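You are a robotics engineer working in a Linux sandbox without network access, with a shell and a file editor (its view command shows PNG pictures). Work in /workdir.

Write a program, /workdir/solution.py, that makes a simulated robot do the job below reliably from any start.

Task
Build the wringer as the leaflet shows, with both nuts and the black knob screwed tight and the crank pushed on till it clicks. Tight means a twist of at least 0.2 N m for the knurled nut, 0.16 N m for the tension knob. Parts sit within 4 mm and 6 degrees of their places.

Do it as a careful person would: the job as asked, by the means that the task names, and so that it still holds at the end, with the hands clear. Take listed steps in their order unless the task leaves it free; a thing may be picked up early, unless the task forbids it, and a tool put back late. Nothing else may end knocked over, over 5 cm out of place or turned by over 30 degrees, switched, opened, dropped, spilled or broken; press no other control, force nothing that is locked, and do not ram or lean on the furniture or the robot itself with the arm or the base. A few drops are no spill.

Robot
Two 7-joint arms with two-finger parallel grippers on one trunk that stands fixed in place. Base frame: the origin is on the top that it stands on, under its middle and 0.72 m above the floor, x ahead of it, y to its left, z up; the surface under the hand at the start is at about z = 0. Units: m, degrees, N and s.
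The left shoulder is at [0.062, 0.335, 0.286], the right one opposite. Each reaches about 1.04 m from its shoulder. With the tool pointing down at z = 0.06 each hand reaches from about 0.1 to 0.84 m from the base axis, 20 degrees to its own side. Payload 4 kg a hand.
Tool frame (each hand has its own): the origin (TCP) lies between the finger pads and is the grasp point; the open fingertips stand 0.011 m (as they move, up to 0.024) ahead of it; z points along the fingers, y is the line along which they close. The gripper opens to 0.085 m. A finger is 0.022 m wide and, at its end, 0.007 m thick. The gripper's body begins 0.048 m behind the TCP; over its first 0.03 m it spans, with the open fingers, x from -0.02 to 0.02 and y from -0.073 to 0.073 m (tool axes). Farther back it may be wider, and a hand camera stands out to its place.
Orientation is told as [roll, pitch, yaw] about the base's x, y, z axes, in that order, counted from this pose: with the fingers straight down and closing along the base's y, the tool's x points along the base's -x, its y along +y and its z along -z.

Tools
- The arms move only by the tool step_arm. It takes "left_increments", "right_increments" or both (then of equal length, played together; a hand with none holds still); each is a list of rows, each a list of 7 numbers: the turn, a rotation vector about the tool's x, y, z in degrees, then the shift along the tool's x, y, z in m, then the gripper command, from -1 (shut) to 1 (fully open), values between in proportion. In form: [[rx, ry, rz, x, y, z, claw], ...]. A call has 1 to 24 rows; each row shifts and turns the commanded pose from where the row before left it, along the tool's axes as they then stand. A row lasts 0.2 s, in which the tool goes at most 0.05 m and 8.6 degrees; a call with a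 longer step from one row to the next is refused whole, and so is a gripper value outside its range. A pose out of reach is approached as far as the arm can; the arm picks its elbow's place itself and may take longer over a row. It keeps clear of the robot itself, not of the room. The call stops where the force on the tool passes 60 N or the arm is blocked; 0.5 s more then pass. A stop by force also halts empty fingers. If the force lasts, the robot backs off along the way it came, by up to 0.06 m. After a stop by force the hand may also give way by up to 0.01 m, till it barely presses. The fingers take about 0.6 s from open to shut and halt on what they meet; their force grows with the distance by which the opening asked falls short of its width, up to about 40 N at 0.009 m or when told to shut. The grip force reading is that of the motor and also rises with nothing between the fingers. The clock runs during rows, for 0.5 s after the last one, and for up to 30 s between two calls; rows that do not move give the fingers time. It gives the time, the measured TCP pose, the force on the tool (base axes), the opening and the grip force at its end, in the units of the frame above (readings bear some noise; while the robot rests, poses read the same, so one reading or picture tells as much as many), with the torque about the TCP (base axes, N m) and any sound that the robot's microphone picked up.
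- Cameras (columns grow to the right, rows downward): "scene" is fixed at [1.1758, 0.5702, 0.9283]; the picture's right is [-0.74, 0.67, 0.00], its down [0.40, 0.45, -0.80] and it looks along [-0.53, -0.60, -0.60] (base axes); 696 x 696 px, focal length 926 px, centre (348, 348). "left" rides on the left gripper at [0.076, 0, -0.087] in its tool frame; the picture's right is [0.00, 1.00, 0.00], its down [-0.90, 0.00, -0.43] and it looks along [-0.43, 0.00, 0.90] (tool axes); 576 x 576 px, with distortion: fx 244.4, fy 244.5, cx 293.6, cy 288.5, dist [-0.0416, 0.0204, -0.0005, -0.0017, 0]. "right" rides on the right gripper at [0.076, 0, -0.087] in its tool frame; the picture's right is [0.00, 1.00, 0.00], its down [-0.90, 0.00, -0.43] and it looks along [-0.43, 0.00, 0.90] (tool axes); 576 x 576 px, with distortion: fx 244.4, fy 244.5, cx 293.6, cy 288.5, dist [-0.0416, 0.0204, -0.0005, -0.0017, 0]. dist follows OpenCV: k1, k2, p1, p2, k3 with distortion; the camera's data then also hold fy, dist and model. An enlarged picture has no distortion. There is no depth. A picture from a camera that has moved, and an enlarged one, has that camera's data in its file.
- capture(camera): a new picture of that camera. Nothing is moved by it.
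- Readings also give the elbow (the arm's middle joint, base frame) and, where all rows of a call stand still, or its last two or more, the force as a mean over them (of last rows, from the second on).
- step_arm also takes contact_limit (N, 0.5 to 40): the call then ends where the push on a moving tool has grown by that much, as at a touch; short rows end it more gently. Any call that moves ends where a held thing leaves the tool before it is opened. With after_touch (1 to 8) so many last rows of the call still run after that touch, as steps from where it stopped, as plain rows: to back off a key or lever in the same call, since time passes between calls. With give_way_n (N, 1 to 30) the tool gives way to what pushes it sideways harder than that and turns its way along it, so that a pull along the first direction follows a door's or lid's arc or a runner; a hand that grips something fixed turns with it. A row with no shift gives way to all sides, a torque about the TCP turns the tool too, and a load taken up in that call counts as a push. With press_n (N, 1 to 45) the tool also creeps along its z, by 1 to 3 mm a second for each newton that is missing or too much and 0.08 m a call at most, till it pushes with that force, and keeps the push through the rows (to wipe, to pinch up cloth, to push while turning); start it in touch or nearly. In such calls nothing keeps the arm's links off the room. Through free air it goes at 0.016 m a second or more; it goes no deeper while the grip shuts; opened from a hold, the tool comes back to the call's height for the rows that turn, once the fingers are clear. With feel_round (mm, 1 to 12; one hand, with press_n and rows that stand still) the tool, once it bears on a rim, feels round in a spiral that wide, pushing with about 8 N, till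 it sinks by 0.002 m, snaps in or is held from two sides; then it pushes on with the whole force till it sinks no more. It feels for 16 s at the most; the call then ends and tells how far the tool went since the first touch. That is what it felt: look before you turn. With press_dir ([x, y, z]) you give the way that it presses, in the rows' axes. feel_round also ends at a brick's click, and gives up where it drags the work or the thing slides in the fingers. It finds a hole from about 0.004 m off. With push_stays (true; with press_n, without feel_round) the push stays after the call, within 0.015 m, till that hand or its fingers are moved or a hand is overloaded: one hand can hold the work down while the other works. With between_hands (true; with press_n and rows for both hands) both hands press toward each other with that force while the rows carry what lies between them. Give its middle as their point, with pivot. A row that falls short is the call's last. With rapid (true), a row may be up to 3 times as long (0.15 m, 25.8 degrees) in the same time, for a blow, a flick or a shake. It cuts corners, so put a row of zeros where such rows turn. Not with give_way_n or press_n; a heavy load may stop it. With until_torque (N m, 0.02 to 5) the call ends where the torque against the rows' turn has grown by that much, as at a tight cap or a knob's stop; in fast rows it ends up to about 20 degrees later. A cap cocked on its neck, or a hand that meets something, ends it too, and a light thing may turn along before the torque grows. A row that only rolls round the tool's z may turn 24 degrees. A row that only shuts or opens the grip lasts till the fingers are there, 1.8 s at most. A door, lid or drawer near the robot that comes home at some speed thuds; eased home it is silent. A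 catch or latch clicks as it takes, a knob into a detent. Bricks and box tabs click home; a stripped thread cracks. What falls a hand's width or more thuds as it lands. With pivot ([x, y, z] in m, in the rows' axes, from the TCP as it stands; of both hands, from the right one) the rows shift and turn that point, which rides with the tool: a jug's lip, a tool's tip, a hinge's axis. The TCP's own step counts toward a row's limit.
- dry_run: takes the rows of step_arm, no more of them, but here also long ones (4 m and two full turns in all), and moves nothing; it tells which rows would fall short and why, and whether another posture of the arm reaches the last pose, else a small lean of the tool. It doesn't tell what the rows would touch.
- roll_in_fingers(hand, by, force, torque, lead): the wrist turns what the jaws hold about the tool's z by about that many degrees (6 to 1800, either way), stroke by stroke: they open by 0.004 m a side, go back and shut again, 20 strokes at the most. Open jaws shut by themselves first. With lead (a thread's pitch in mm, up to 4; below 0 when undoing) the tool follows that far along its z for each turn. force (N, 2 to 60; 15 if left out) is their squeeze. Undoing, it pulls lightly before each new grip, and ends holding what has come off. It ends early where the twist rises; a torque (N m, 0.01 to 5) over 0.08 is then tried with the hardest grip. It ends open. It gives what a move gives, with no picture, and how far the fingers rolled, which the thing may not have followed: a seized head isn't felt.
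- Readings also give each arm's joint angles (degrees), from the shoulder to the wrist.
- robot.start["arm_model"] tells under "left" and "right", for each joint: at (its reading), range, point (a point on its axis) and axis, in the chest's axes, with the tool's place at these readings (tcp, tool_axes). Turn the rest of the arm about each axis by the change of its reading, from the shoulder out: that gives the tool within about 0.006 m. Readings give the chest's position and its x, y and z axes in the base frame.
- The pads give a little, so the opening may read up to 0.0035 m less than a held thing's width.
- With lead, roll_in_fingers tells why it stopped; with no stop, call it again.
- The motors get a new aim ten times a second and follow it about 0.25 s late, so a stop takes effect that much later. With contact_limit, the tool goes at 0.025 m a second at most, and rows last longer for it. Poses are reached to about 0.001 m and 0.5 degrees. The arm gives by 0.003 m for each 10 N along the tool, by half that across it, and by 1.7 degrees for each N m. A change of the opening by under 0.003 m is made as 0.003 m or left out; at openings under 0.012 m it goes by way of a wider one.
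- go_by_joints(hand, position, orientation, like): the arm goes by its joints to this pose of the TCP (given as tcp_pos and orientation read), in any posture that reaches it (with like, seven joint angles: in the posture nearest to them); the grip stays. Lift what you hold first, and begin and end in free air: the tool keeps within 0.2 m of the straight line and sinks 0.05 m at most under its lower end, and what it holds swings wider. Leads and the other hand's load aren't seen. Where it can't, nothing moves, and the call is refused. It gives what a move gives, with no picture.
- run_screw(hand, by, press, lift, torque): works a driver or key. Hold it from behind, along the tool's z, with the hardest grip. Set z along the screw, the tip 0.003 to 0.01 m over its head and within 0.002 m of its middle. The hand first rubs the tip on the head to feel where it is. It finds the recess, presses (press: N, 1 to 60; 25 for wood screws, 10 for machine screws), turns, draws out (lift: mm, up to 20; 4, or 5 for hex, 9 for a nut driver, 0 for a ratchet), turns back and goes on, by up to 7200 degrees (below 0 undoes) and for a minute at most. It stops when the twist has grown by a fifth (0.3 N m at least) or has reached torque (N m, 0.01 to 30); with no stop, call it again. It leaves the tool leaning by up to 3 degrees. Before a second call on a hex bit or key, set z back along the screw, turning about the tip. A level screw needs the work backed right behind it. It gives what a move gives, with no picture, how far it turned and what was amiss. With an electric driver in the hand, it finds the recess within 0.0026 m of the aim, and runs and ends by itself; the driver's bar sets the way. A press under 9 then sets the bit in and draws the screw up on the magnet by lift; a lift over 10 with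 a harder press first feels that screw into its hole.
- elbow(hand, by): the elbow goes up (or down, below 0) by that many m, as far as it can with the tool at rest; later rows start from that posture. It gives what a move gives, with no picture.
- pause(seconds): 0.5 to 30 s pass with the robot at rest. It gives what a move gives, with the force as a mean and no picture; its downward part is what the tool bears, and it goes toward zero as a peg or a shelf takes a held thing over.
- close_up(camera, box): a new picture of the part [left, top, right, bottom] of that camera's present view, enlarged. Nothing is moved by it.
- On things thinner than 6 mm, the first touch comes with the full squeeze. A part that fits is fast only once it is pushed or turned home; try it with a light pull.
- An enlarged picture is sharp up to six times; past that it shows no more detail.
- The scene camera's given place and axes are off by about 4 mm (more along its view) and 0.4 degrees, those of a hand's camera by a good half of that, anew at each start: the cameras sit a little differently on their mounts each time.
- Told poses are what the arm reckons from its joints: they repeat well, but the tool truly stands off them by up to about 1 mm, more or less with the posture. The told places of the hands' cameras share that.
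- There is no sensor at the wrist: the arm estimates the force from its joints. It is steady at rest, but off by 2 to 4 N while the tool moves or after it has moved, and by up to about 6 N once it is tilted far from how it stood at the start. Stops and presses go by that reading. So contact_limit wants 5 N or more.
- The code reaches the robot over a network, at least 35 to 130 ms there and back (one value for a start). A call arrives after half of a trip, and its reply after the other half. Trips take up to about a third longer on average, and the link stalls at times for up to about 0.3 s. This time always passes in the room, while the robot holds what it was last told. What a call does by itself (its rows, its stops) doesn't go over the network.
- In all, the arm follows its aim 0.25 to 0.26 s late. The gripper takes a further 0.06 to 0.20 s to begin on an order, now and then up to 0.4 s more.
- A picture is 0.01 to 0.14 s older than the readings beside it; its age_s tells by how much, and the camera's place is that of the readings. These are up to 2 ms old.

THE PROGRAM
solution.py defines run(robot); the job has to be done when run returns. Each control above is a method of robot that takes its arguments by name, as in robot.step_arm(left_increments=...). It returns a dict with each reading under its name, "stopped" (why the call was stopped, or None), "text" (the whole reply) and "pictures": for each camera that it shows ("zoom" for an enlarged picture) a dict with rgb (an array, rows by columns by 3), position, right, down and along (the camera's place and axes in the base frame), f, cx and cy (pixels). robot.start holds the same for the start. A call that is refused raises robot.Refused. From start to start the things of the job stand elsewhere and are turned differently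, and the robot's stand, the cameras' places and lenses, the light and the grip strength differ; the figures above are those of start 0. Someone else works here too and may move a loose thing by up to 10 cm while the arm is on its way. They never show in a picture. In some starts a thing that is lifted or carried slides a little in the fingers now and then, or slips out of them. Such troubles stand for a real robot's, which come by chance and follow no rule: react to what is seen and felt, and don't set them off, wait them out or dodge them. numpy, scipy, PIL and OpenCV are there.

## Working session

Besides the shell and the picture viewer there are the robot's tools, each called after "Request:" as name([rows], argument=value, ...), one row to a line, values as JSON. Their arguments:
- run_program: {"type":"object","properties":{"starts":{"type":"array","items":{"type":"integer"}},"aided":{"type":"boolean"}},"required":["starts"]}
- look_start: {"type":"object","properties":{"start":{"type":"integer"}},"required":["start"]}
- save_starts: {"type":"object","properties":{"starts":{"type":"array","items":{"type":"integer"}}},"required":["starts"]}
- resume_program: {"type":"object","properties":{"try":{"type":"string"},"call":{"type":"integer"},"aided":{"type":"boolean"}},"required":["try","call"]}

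Start 0 reads:
time: 0.0
left_tcp_pos: [0.5429, 0.0297, 0.2834]
left_orientation: [0.0, 0.0, 0.0]
left_force: [0.0, 0.0, 0.0]
left_ft_torque: [0.0, 0.0, 0.0]
left_grip_width: 0.0851
left_gripper_force: 0.2
left_joint angles: [21.7, 39.3, -22.3, 57.0, 14.0, 86.0, 139.6]
left_elbow: [0.3079, 0.237, 0.613]
right_tcp_pos: [0.3698, -0.2735, 0.3507]
right_orientation: [0.0, -0.1, 0.0]
right_force: [0.0, 0.0, 0.0]
right_ft_torque: [0.0, 0.0, 0.0]
right_grip_width: 0.0851
right_gripper_force: 0.0
right_joint angles: [117.0, -30.4, 71.4, 99.5, 28.6, 90.9, 132.2]
right_elbow: [0.1631, -0.51, 0.6522]
chest position: [-0.0, 0.0, 0.2857]
chest axes: [[1.0, -0.0002, 0.0], [0.0002, 1.0, 0.0], [0.0, 0.0, 1.0]]
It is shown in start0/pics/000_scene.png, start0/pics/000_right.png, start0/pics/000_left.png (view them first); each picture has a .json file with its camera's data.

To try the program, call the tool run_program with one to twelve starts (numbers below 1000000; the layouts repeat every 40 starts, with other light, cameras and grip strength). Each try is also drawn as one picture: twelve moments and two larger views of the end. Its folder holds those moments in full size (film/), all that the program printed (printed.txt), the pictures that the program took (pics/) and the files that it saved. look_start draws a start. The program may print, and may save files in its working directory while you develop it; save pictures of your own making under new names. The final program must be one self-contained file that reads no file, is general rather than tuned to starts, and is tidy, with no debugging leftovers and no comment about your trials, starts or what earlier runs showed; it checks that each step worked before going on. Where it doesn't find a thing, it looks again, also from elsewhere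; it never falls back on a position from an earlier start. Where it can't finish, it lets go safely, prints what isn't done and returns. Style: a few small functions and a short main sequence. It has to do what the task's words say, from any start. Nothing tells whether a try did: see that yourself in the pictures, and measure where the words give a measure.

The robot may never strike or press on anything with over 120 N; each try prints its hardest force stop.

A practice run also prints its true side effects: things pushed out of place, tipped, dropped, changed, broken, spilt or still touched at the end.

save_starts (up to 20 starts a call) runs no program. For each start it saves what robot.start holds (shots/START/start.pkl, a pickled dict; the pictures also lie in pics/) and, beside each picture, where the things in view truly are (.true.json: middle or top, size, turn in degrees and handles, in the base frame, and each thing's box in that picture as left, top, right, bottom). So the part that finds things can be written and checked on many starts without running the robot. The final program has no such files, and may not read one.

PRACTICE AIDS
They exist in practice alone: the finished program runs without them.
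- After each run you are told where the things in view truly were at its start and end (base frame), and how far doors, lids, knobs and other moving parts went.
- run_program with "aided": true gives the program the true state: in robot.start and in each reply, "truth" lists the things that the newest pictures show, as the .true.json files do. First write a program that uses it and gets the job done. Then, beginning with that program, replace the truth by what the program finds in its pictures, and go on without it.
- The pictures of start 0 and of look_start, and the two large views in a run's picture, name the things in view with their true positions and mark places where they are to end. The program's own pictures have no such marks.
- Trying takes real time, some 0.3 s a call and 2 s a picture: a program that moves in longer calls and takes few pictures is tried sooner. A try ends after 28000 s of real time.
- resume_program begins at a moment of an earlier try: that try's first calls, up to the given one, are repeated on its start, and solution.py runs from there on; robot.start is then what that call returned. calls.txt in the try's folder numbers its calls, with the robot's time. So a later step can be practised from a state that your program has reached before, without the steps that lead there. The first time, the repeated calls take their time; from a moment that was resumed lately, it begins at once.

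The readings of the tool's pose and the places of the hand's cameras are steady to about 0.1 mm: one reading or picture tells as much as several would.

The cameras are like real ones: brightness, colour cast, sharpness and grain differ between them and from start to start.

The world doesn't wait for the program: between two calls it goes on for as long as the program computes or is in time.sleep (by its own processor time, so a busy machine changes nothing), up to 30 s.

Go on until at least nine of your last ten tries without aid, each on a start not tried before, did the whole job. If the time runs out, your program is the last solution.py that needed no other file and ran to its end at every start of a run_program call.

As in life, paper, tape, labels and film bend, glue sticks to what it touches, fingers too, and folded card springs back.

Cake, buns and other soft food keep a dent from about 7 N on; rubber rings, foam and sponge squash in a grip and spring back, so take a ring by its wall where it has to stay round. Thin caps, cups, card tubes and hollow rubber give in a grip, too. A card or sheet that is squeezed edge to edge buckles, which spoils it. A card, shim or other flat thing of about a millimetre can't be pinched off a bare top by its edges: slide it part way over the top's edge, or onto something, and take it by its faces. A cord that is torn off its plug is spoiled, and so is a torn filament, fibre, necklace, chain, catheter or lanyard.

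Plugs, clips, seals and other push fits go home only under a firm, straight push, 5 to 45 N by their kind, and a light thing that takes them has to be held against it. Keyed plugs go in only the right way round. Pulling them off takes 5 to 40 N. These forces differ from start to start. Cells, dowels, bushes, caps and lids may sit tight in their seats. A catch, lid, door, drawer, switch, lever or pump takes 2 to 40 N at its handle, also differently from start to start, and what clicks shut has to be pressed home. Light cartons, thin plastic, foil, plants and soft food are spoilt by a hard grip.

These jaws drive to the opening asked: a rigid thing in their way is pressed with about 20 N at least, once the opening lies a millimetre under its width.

```bash
cd /workdir; ls -laR . | head -50; cat start0/pics/*.json; nproc; free -g; python3 -V; pip list 2>/dev/null
```

```text
.:
total 16
drwxr-xr-x  4 agent agent 4096 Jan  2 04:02 .
drwxr-xr-x 22 root  root  4096 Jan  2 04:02 ..
drwxr-xr-x  2 agent agent 4096 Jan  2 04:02 pics
drwxr-xr-x  3 agent agent 4096 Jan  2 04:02 start0

./pics:
total 8
drwxr-xr-x 2 agent agent 4096 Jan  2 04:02 .
drwxr-xr-x 4 agent agent 4096 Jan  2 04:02 ..

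./start0:
total 12
drwxr-xr-x 3 agent agent 4096 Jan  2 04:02 .
drwxr-xr-x 4 agent agent 4096 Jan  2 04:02 ..
drwxr-xr-x 2 agent agent 4096 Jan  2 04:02 pics

./start0/pics:
total 1736
drwxr-xr-x 2 agent agent   4096 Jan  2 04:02 .
drwxr-xr-x 3 agent agent   4096 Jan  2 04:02 ..
-rw-r--r-- 1 agent agent    272 Jan  1  1970 000_left.json
-rw-r--r-- 1 agent agent 523590 Jan  1  1970 000_left.png
-rw-r--r-- 1 agent agent    275 Jan  1  1970 000_right.json
-rw-r--r-- 1 agent agent 464919 Jan  1  1970 000_right.png
-rw-r--r-- 1 agent agent    197 Jan  1  1970 000_scene.json
-rw-r--r-- 1 agent agent 763277 Jan  1  1970 000_scene.png
{"position": [0.4682, 0.0306, 0.3711], "right": [-0.001, 1.0, 0.0014], "down": [0.9023, 0.0004, 0.431], "along": [0.431, 0.0017, -0.9023], "f": 244.4, "cx": 293.6, "cy": 288.5, "fy": 244.5, "dist": [-0.0416, 0.0204, -0.0005, -0.0017, 0], "model": "radial", "age_s": 0.024}{"position": [0.294, -0.2743, 0.4379], "right": [-0.0002, 1.0, 0.0012], "down": [0.9021, -0.0003, 0.4317], "along": [0.4317, 0.0011, -0.9021], "f": 244.4, "cx": 293.6, "cy": 288.5, "fy": 244.5, "dist": [-0.0416, 0.0204, -0.0005, -0.0017, 0], "model": "radial", "age_s": 0.04}{"position": [1.1758, 0.5702, 0.9283], "right": [-0.7447, 0.6674, 0.0], "down": [0.4002, 0.4466, -0.8003], "along": [-0.5341, -0.596, -0.5996], "f": 925.5, "cx": 348.0, "cy": 348.0, "age_s": 0.039}2
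               total        used        free      shared  buff/cache   available
Mem:               3           0           3           0           0           3
Swap:              0           0           0
Python 3.13.15
```

View /workdir/start0/pics/000_scene.png

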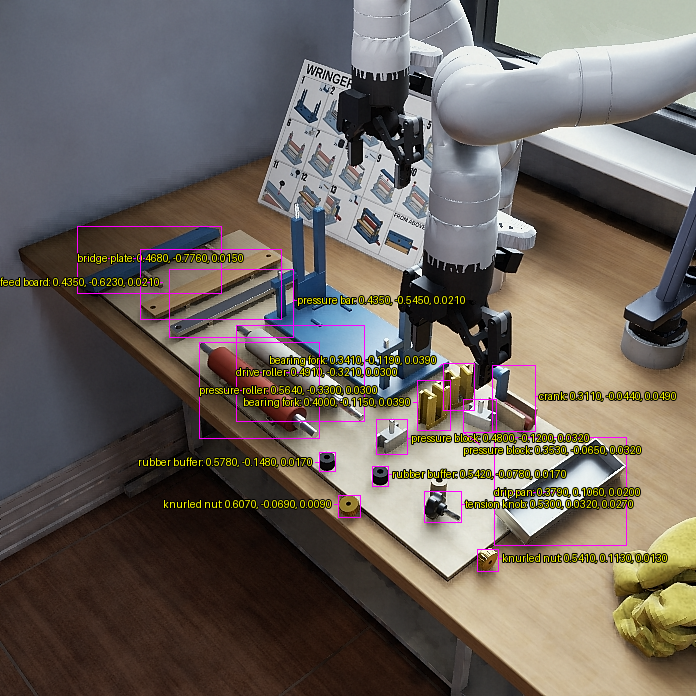

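View /workdir/start0/pics/000_left.png

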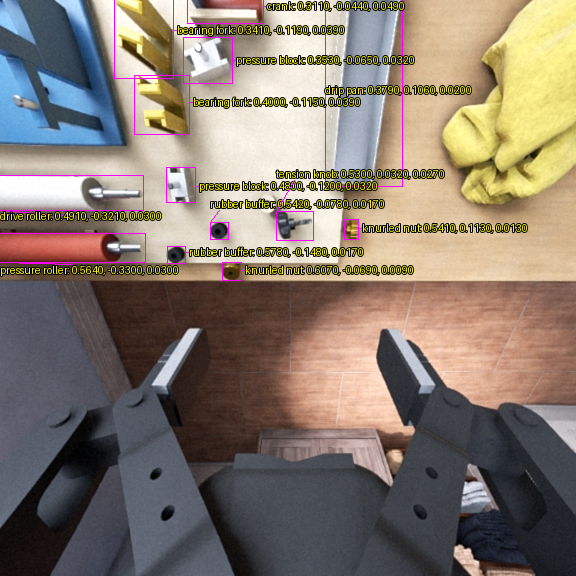

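View /workdir/start0/pics/000_right.png

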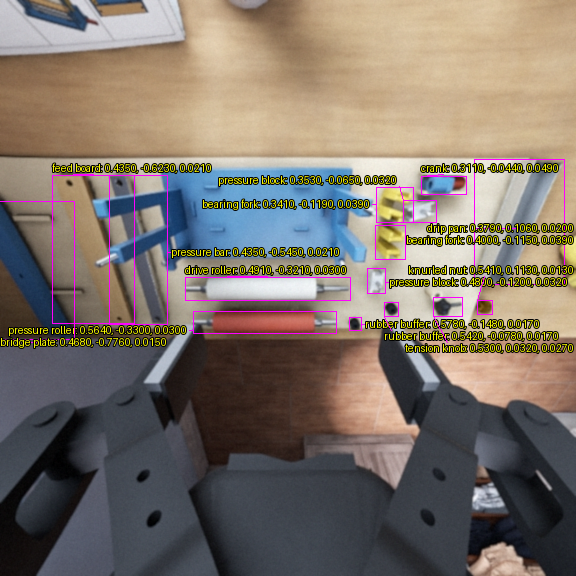

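Request:
save_starts(starts=[0,1,2,3,4,5,6,7,8,9,10,11,12,13,14,15,16,17,18,19])

```text
shots/0: start.pkl, pics/000_scene.true.json, pics/000_right.true.json, pics/000_left.true.json
shots/1: start.pkl, pics/000_scene.true.json, pics/000_right.true.json, pics/000_left.true.json
shots/2: start.pkl, pics/000_scene.true.json, pics/000_right.true.json, pics/000_left.true.json
shots/3: start.pkl, pics/000_scene.true.json, pics/000_right.true.json, pics/000_left.true.json
shots/4: start.pkl, pics/000_scene.true.json, pics/000_right.true.json, pics/000_left.true.json
shots/5: start.pkl, pics/000_scene.true.json, pics/000_right.true.json, pics/000_left.true.json
shots/6: start.pkl, pics/000_scene.true.json, pics/000_right.true.json, pics/000_left.true.json
shots/7: start.pkl, pics/000_scene.true.json, pics/000_right.true.json, pics/000_left.true.json
shots/8: start.pkl, pics/000_scene.true.json, pics/000_right.true.json, pics/000_left.true.json
shots/9: start.pkl, pics/000_scene.true.json, pics/000_right.true.json, pics/000_left.true.json
shots/10: start.pkl, pics/000_scene.true.json, pics/000_right.true.json, pics/000_left.true.json
shots/11: start.pkl, pics/000_scene.true.json, pics/000_right.true.json, pics/000_left.true.json
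shots/12: start.pkl, pics/000_scene.true.json, pics/000_right.true.json, pics/000_left.true.json
shots/13: start.pkl, pics/000_scene.true.json, pics/000_right.true.json, pics/000_left.true.json
shots/14: start.pkl, pics/000_scene.true.json, pics/000_right.true.json, pics/000_left.true.json
shots/15: start.pkl, pics/000_scene.true.json, pics/000_right.true.json, pics/000_left.true.json
shots/16: start.pkl, pics/000_scene.true.json, pics/000_right.true.json, pics/000_left.true.json
shots/17: start.pkl, pics/000_scene.true.json, pics/000_right.true.json, pics/000_left.true.json
shots/18: start.pkl, pics/000_scene.true.json, pics/000_right.true.json, pics/000_left.true.json
shots/19: start.pkl, pics/000_scene.true.json, pics/000_right.true.json, pics/000_left.true.json
```

Request:
look_start(start=1)

```text
time: 0.0
left_tcp_pos: [0.5429, 0.021, 0.3205]
left_orientation: [0.0, 0.0, 0.0]
left_force: [0.0, 0.0, 0.0]
left_ft_torque: [0.0, 0.0, 0.0]
left_grip_width: 0.0853
left_gripper_force: 0.1
left_joint angles: [25.0, 39.3, -18.3, 49.2, 11.5, 92.9, 141.2]
left_elbow: [0.3029, 0.2228, 0.613]
right_tcp_pos: [0.3477, -0.3008, 0.356]
right_orientation: [0.0, -0.1, 0.0]
right_force: [0.0, 0.0, 0.0]
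right_ft_torque: [0.0, 0.0, 0.0]
right_grip_width: 0.0853
right_gripper_force: 0.0
right_joint angles: [109.0, -32.6, 63.4, 102.0, 29.0, 93.5, 132.2]
right_elbow: [0.1411, -0.537, 0.6429]
chest position: [-0.0, -0.0001, 0.2858]
chest axes: [[1.0, 0.0, 0.0], [0.0, 1.0, 0.0], [0.0, 0.0, 1.0]]
pictures: runs/002_start1/pics/000_scene.png, runs/002_start1/pics/000_right.png, runs/002_start1/pics/000_left.png
```

```bash
cd /workdir; ls; ls shots/0 shots/0/pics; cat shots/0/pics/000_scene.true.json; echo; cat shots/0/pics/000_right.true.json | head -c 3000; python3 -c "
import pickle
d=pickle.load(open('shots/0/start.pkl','rb'))
for k,v in d.items():
    if k!='pictures': print(k,v)
for k,v in d['pictures'].items(): print(k,{a:b for a,b in v.items() if a!='rgb'})
"
```

```text
pics
runs
shots
start0
shots/0:
pics
start.pkl

shots/0/pics:
000_left.json
000_left.png
000_left.true.json
000_right.json
000_right.png
000_right.true.json
000_scene.json
000_scene.png
000_scene.true.json
{"time_s": 0.0, "things": [{"name": "drip pan", "centre": [0.379, 0.106, 0.02], "size": [0.2, 0.058, 0.024], "yaw": -2.0, "tilt": 15, "foot_top_z": [0.0, 0.04], "box": [494, 437, 626, 545]}, {"name": "drive roller", "centre": [0.491, -0.321, 0.03], "size": [0.042, 0.042, 0.3], "yaw": 180.0, "tilt": 90, "foot_top_z": [0.008, 0.052], "box": [236, 325, 364, 421]}, {"name": "pressure roller", "centre": [0.564, -0.33, 0.03], "size": [0.042, 0.042, 0.282], "yaw": 180.0, "tilt": 90, "foot_top_z": [0.008, 0.052], "box": [199, 342, 319, 438]}, {"name": "bearing fork", "centre": [0.4, -0.115, 0.039], "size": [0.022, 0.042, 0.06], "yaw": 90.0, "tilt": 0, "foot_top_z": [0.009, 0.069], "box": [417, 380, 450, 430]}, {"name": "pressure block", "centre": [0.48, -0.12, 0.032], "size": [0.022, 0.042, 0.045], "yaw": 90.0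, "tilt": 0, "foot_top_z": [0.009, 0.054], "box": [376, 419, 407, 454]}, {"name": "rubber buffer", "centre": [0.578, -0.148, 0.017], "size": [0.022, 0.021, 0.016], "yaw": 39.0, "tilt": 0, "foot_top_z": [0.009, 0.025], "box": [319, 452, 335, 471]}, {"name": "bearing fork", "centre": [0.341, -0.119, 0.039], "size": [0.022, 0.042, 0.06], "yaw": -105.0, "tilt": 0, "foot_top_z": [0.009, 0.069], "box": [443, 363, 474, 410]}, {"name": "pressure block", "centre": [0.353, -0.065, 0.032], "size": [0.022, 0.042, 0.045], "yaw": 17.0, "tilt": 0, "foot_top_z": [0.009, 0.054], "box": [463, 399, 496, 432]}, {"name": "rubber buffer", "centre": [0.542, -0.078, 0.017], "size": [0.022, 0.021, 0.016], "yaw": -110.0, "tilt": 0, "foot_top_z": [0.009, 0.025], "box": [372, 466, 388, 486]}, {"name": "pressure bar", "centre": [0.435, -0.545, 0.021], "size": [0.272, 0.026, 0.008], "yaw": 180.0, "tilt": 0, "foot_top_z": [0.017, 0.025], "box": [169, 269, 293, 337]}, {"name": "bridge plate", "centre": [0.468, -0.776, 0.015], "size": [0.28, 0.06, 0.014], "yaw": -177.0, "tilt": 17, "foot_top_z": [0.0, 0.031], "box": [77, 226, 221, 293]}, {"name": "feed board", "centre": [0.435, -0.623, 0.021], "size": [0.272, 0.046, 0.008], "yaw": 180.0, "tilt": 0, "foot_top_z": [0.017, 0.025], "box": [140, 249, 281, 319]}, {"name": "knurled nut", "centre": [0.541, 0.113, 0.013], "size": [0.027, 0.027, 0.015], "yaw": -2.0, "tilt": 90, "foot_top_z": [-0.006, 0.032], "box": [477, 549, 498, 571]}, {"name": "knurled nut", "centre": [0.607, -0.069, 0.009], "size": [0.027, 0.027, 0.015], "yaw": 33.0, "tilt": 12, "foot_top_z": [-0.002, 0.02], "box": [338, 495, 360, 517]}, {"name": "tension knob", "centre": [0.53, 0.032, 0.027], "size": [0.035, 0.035, 0.046], "yaw": 97.0, "tilt": 90, "foot_top_z": [0.009, 0.044], "box": [424, 491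, 461, 522]}, {"name": "crank", "centre": [0.311, -0.044, 0.049], "size": [0.079, 0.021, 0.082], "yaw": -180.0, "tilt": 90, "foot_top_z": [0.009, 0.088], "box": [492, 365, 535, 431]}]}
{"time_s": 0.0, "things": [{"name": "drip pan", "centre": [0.379, 0.106, 0.02], "size": [0.2, 0.058, 0.024], "yaw": -2.0, "tilt": 15, "foot_top_z": [0.0, 0.04], "box": [474, 159, 564, 284]}, {"name": "drive roller", "centre": [0.491, -0.321, 0.03], "size": [0.042, 0.042, 0.3], "yaw": 180.0, "tilt": 90, "foot_top_z": [0.008, 0.052], "box": [185, 277, 350, 300]}, {"name": "pressure roller", "centre": [0.564, -0.33, 0.03], "size": [0.042, 0.042, 0.282], "yaw": 180.0, "tilt": 90, "foot_top_z": [0.008, 0.052], "box": [193, 311, 336, 333]}, {"name": "bearing fork", "centre": [0.4, -0.115, 0.039], "size": [0.022, 0.042, 0.06], "yaw": 90.0, "tilt": 0, "foot_top_z": [0.009, 0.069], "box": [375, 225, 405, 259]}, {"name": "pressure block", "centre": [0.48, -0.12, 0.032], "size": [0.022, 0.042, 0.045], "yaw": 90.0, "tilt": 0, "foot_top_z": [0.009, 0.054], "box": [367, 268, 385, 293]}, {"name": "rubber buffer", "centre": [0.578, -0.148, 0.017], "size": [0.022, 0.021, 0.016], "yaw": 39.0, "tilt": 0, "foot_top_z": [0.009, 0.025], "box": [349, 317, 361, 330]}, {"name": "bearing fork", "centre": [0.341, -0.119, 0.039], "size": [0.022, 0.042, 0.06], "yaw": -105.0, "tilt": 0, "foot_top_z": [0.009, 0.069], "box": [376, 187, 413, 222]}, {"name": "pressure block", "centre": [0.353, -0.065, 0.032], "size": [0.022, 0.042, 0.045], "yaw": 17.0, "tilt": 0, "foot_top_z": [0.009, 0.054], "box": [403, 200, 436, 222]}, {"name": "rubber buffer", "centre": [0.542, -0.078, 0.017], "size": [0.022, 0.021, 0.016], "yaw": -110.0, "tilt": 0, "foot_top_z": [0.009, 0.025], "box": [384, 302, 398, 316]}, {"name": "pressure bar", "centre":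 [0.435, -0.545, 0.021], "size": [0.272, 0.026, 0.008], "yaw": 180.0, "tilt": 0, "foot_top_z": [0.017, 0.025], "box": [109, 175, 167, 324]}, {"name": "bridge plate", "centre": [0.468, -0.776, 0.015], "size": [0.28, 0.06, 0.014], "yaw": -177.0, "tilt": 17, "foot_top_z": [0.0, 0.031], "box": [-1, 201, 74, 339]}, {"name": "feed board", "centre": [0.435, -0.623, 0.021], "size": [0.272, 0.046, 0.008], "yaw": 180.0, "tilt": 0, "foot_top_z": [0.017, 0.025], "box": [52, 175, 134, 323]}, {"name": "knurled nut", "centre": [0.541, 0.113, 0.013], "size": [0.027, 0.027, 0.015], "yaw": -2.0, "tilt": 90, "foot_top_z": [-0.006, 0.032], "box": [477, 300, 492, 314]}, {"name": "knurled nut", "centre": [0.607, -0.069, 0.009], "size": [0.027, 0.027, 0.015], "yaw": 33.0, "tilt": 12, "foot_top_z": [-0.002, 0.02]}, {"name": "tension knob", "centre": [0.53, 0.032, 0.027], "size": [0.035, 0.035, 0.046], "yaw": 97.0, "tilt": 90, "foot_top_z": [0.009, 0.044], "box": [433, 297, 462, 316]}, {"name": "crank", "centre": [0.311, -0.044, 0.049], "size": [0.079, 0.021, 0.082], "yaw": -180.0, "tilt": 90, "foot_top_z": [0.009, 0.088], "box": [421, 176, 466, 194]}]}stopped None
text time: 0.0
left_tcp_pos: [0.5429, 0.0297, 0.2834]
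left_orientation: [0.0, 0.0, 0.0]
left_force: [0.0, 0.0, 0.0]
left_ft_torque: [0.0, 0.0, 0.0]
left_grip_width: 0.0851
left_gripper_force: 0.2
left_joint angles: [21.7, 39.3, -22.3, 57.0, 14.0, 86.0, 139.6]
left_elbow: [0.3079, 0.237, 0.613]
right_tcp_pos: [0.3698, -0.2735, 0.3507]
right_orientation: [0.0, -0.1, 0.0]
right_force: [0.0, 0.0, 0.0]
right_ft_torque: [0.0, 0.0, 0.0]
right_grip_width: 0.0851
right_gripper_force: 0.0
right_joint angles: [117.0, -30.4, 71.4, 99.5, 28.6, 90.9, 132.2]
right_elbow: [0.1631, -0.51, 0.6522]
chest position: [-0.0, 0.0, 0.2857]
chest axes: [[1.0, -0.0002, 0.0], [0.0002, 1.0, 0.0], [0.0, 0.0, 1.0]]
time 0.0
left_tcp_pos [0.5429, 0.0297, 0.2834]
left_orientation [0.0, 0.0, 0.0]
left_force [0.0, 0.0, 0.0]
left_ft_torque [0.0, 0.0, 0.0]
left_grip_width 0.0851
left_gripper_force 0.2
left_joint angles [21.7, 39.3, -22.3, 57.0, 14.0, 86.0, 139.6]
left_elbow [0.3079, 0.237, 0.613]
right_tcp_pos [0.3698, -0.2735, 0.3507]
right_orientation [0.0, -0.1, 0.0]
right_force [0.0, 0.0, 0.0]
right_ft_torque [0.0, 0.0, 0.0]
right_grip_width 0.0851
right_gripper_force 0.0
right_joint angles [117.0, -30.4, 71.4, 99.5, 28.6, 90.9, 132.2]
right_elbow [0.1631, -0.51, 0.6522]
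chest position [-0.0, 0.0, 0.2857]
chest axes [[1.0, -0.0002, 0.0], [0.0002, 1.0, 0.0], [0.0, 0.0, 1.0]]
arm_model {'left': {'at': [21.72, 39.27, -22.32, 56.98, 13.98, 86.03, 139.64], 'range': [[-175.0, 175.0], [-126.0, 126.0], [-175.0, 175.0], [2.0, 145.0], [-175.0, 175.0], [-117.0, 117.0], [-175.0, 175.0]], 'point': [[0.06, 0.33, -0.1283], [0.062, 0.335, 0.0], [0.1881, 0.2916, 0.1629], [0.3079, 0.2376, 0.3273], [0.4624, 0.0982, 0.3144], [0.5429, 0.0296, 0.3071], [0.5429, 0.0296, 0.1397]], 'axis': [[0.0, 0.0, -1.0], [0.3701, 0.929, 0.0], [0.5881, -0.2343, 0.7741], [0.6155, 0.7506, -0.2404], [0.7604, -0.6457, -0.0691], [0.6473, 0.7622, 0.0006], [0.0006, 0.0003, -1.0]], 'slides': [False, False, False, False, False, False, False], 'tcp': [0.5429, 0.0296, -0.0024], 'tool_axes': [[-1.0, -0.0003, -0.0006], [-0.0004, 1.0, 0.0003], [0.0006, 0.0003, -1.0]]}, 'right': {'at': [117.01, -30.35, 71.4, 99.49, 28.65, 90.9, 132.18], 'range': [[-175.0, 175.0], [-126.0, 126.0], [-175.0, 175.0], [2.0, 145.0], [-175.0, 175.0], [-117.0, 117.0], [-175.0, 175.0]], 'point': [[0.06, -0.33, -0.1283], [0.0648, -0.3276, 0.0], [0.1187, -0.4194, 0.1816], [0.1628, -0.5104, 0.3662], [0.2987, -0.3523, 0.3727], [0.3697, -0.2737, 0.3745], [0.3697, -0.2735, 0.207]], 'axis': [[0.0, 0.0, 1.0], [-0.8909, -0.4542, 0.0], [-0.2295, 0.4502, -0.8629], [-0.6556, 0.5838, 0.4789], [-0.6717, -0.7406, -0.0167], [-0.7407, 0.6718, -0.0005], [-0.001, -0.0004, 1.0]], 'slides': [False, False, False, False, False, False, False], 'tcp': [0.3699, -0.2735, 0.065], 'tool_axes': [[-1.0, 0.0004, -0.001], [0.0004, 1.0, 0.0004], [0.001, 0.0004, -1.0]]}}
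scene {'position': array([1.1758, 0.5702, 0.9283]), 'right': array([-0.7447,  0.6674,  0.    ]), 'down': array([ 0.4002,  0.4466, -0.8003]), 'along': array([-0.5341, -0.596 , -0.5996]), 'f': 925.5, 'cx': 348.0, 'cy': 348.0, 'age_s': 0.039}
right {'position': array([ 0.294 , -0.2743,  0.4379]), 'right': array([-2.0e-04,  1.0e+00,  1.2e-03]), 'down': array([ 9.021e-01, -3.000e-04,  4.317e-01]), 'along': array([ 0.4317,  0.0011, -0.9021]), 'f': 244.4, 'cx': 293.6, 'cy': 288.5, 'fy': 244.5, 'dist': array([-0.0416,  0.0204, -0.0005, -0.0017,  0.    ]), 'model': 'radial', 'age_s': 0.04}
left {'position': array([0.4682, 0.0306, 0.3711]), 'right': array([-0.001 ,  1.    ,  0.0014]), 'down': array([9.023e-01, 4.000e-04, 4.310e-01]), 'along': array([ 0.431 ,  0.0017, -0.9023]), 'f': 244.4, 'cx': 293.6, 'cy': 288.5, 'fy': 244.5, 'dist': array([-0.0416,  0.0204, -0.0005, -0.0017,  0.    ]), 'model': 'radial', 'age_s': 0.024}
```

View /workdir/runs/002_start1/pics/000_scene.png

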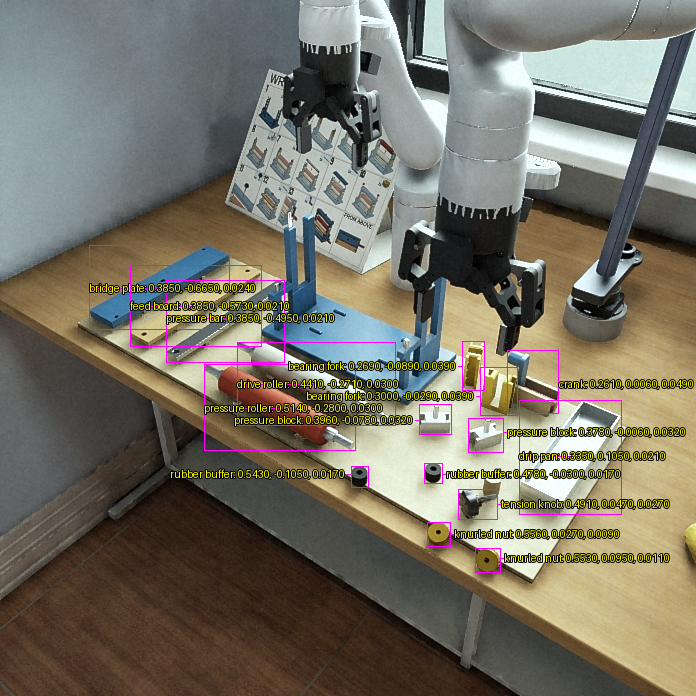

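Request:
save_starts(starts=[20,21,22,23,24,25,26,27,28,29,30,31,32,33,34,35,36,37,38,39])

```text
shots/20: start.pkl, pics/000_scene.true.json, pics/000_right.true.json, pics/000_left.true.json
shots/21: start.pkl, pics/000_scene.true.json, pics/000_right.true.json, pics/000_left.true.json
shots/22: start.pkl, pics/000_scene.true.json, pics/000_right.true.json, pics/000_left.true.json
shots/23: start.pkl, pics/000_scene.true.json, pics/000_right.true.json, pics/000_left.true.json
shots/24: start.pkl, pics/000_scene.true.json, pics/000_right.true.json, pics/000_left.true.json
shots/25: start.pkl, pics/000_scene.true.json, pics/000_right.true.json, pics/000_left.true.json
shots/26: start.pkl, pics/000_scene.true.json, pics/000_right.true.json, pics/000_left.true.json
shots/27: start.pkl, pics/000_scene.true.json, pics/000_right.true.json, pics/000_left.true.json
shots/28: start.pkl, pics/000_scene.true.json, pics/000_right.true.json, pics/000_left.true.json
shots/29: start.pkl, pics/000_scene.true.json, pics/000_right.true.json, pics/000_left.true.json
shots/30: start.pkl, pics/000_scene.true.json, pics/000_right.true.json, pics/000_left.true.json
shots/31: start.pkl, pics/000_scene.true.json, pics/000_right.true.json, pics/000_left.true.json
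shots/32: start.pkl, pics/000_scene.true.json, pics/000_right.true.json, pics/000_left.true.json
shots/33: start.pkl, pics/000_scene.true.json, pics/000_right.true.json, pics/000_left.true.json
shots/34: start.pkl, pics/000_scene.true.json, pics/000_right.true.json, pics/000_left.true.json
shots/35: start.pkl, pics/000_scene.true.json, pics/000_right.true.json, pics/000_left.true.json
shots/36: start.pkl, pics/000_scene.true.json, pics/000_right.true.json, pics/000_left.true.json
shots/37: start.pkl, pics/000_scene.true.json, pics/000_right.true.json, pics/000_left.true.json
shots/38: start.pkl, pics/000_scene.true.json, pics/000_right.true.json, pics/000_left.true.json
shots/39: start.pkl, pics/000_scene.true.json, pics/000_right.true.json, pics/000_left.true.json
```

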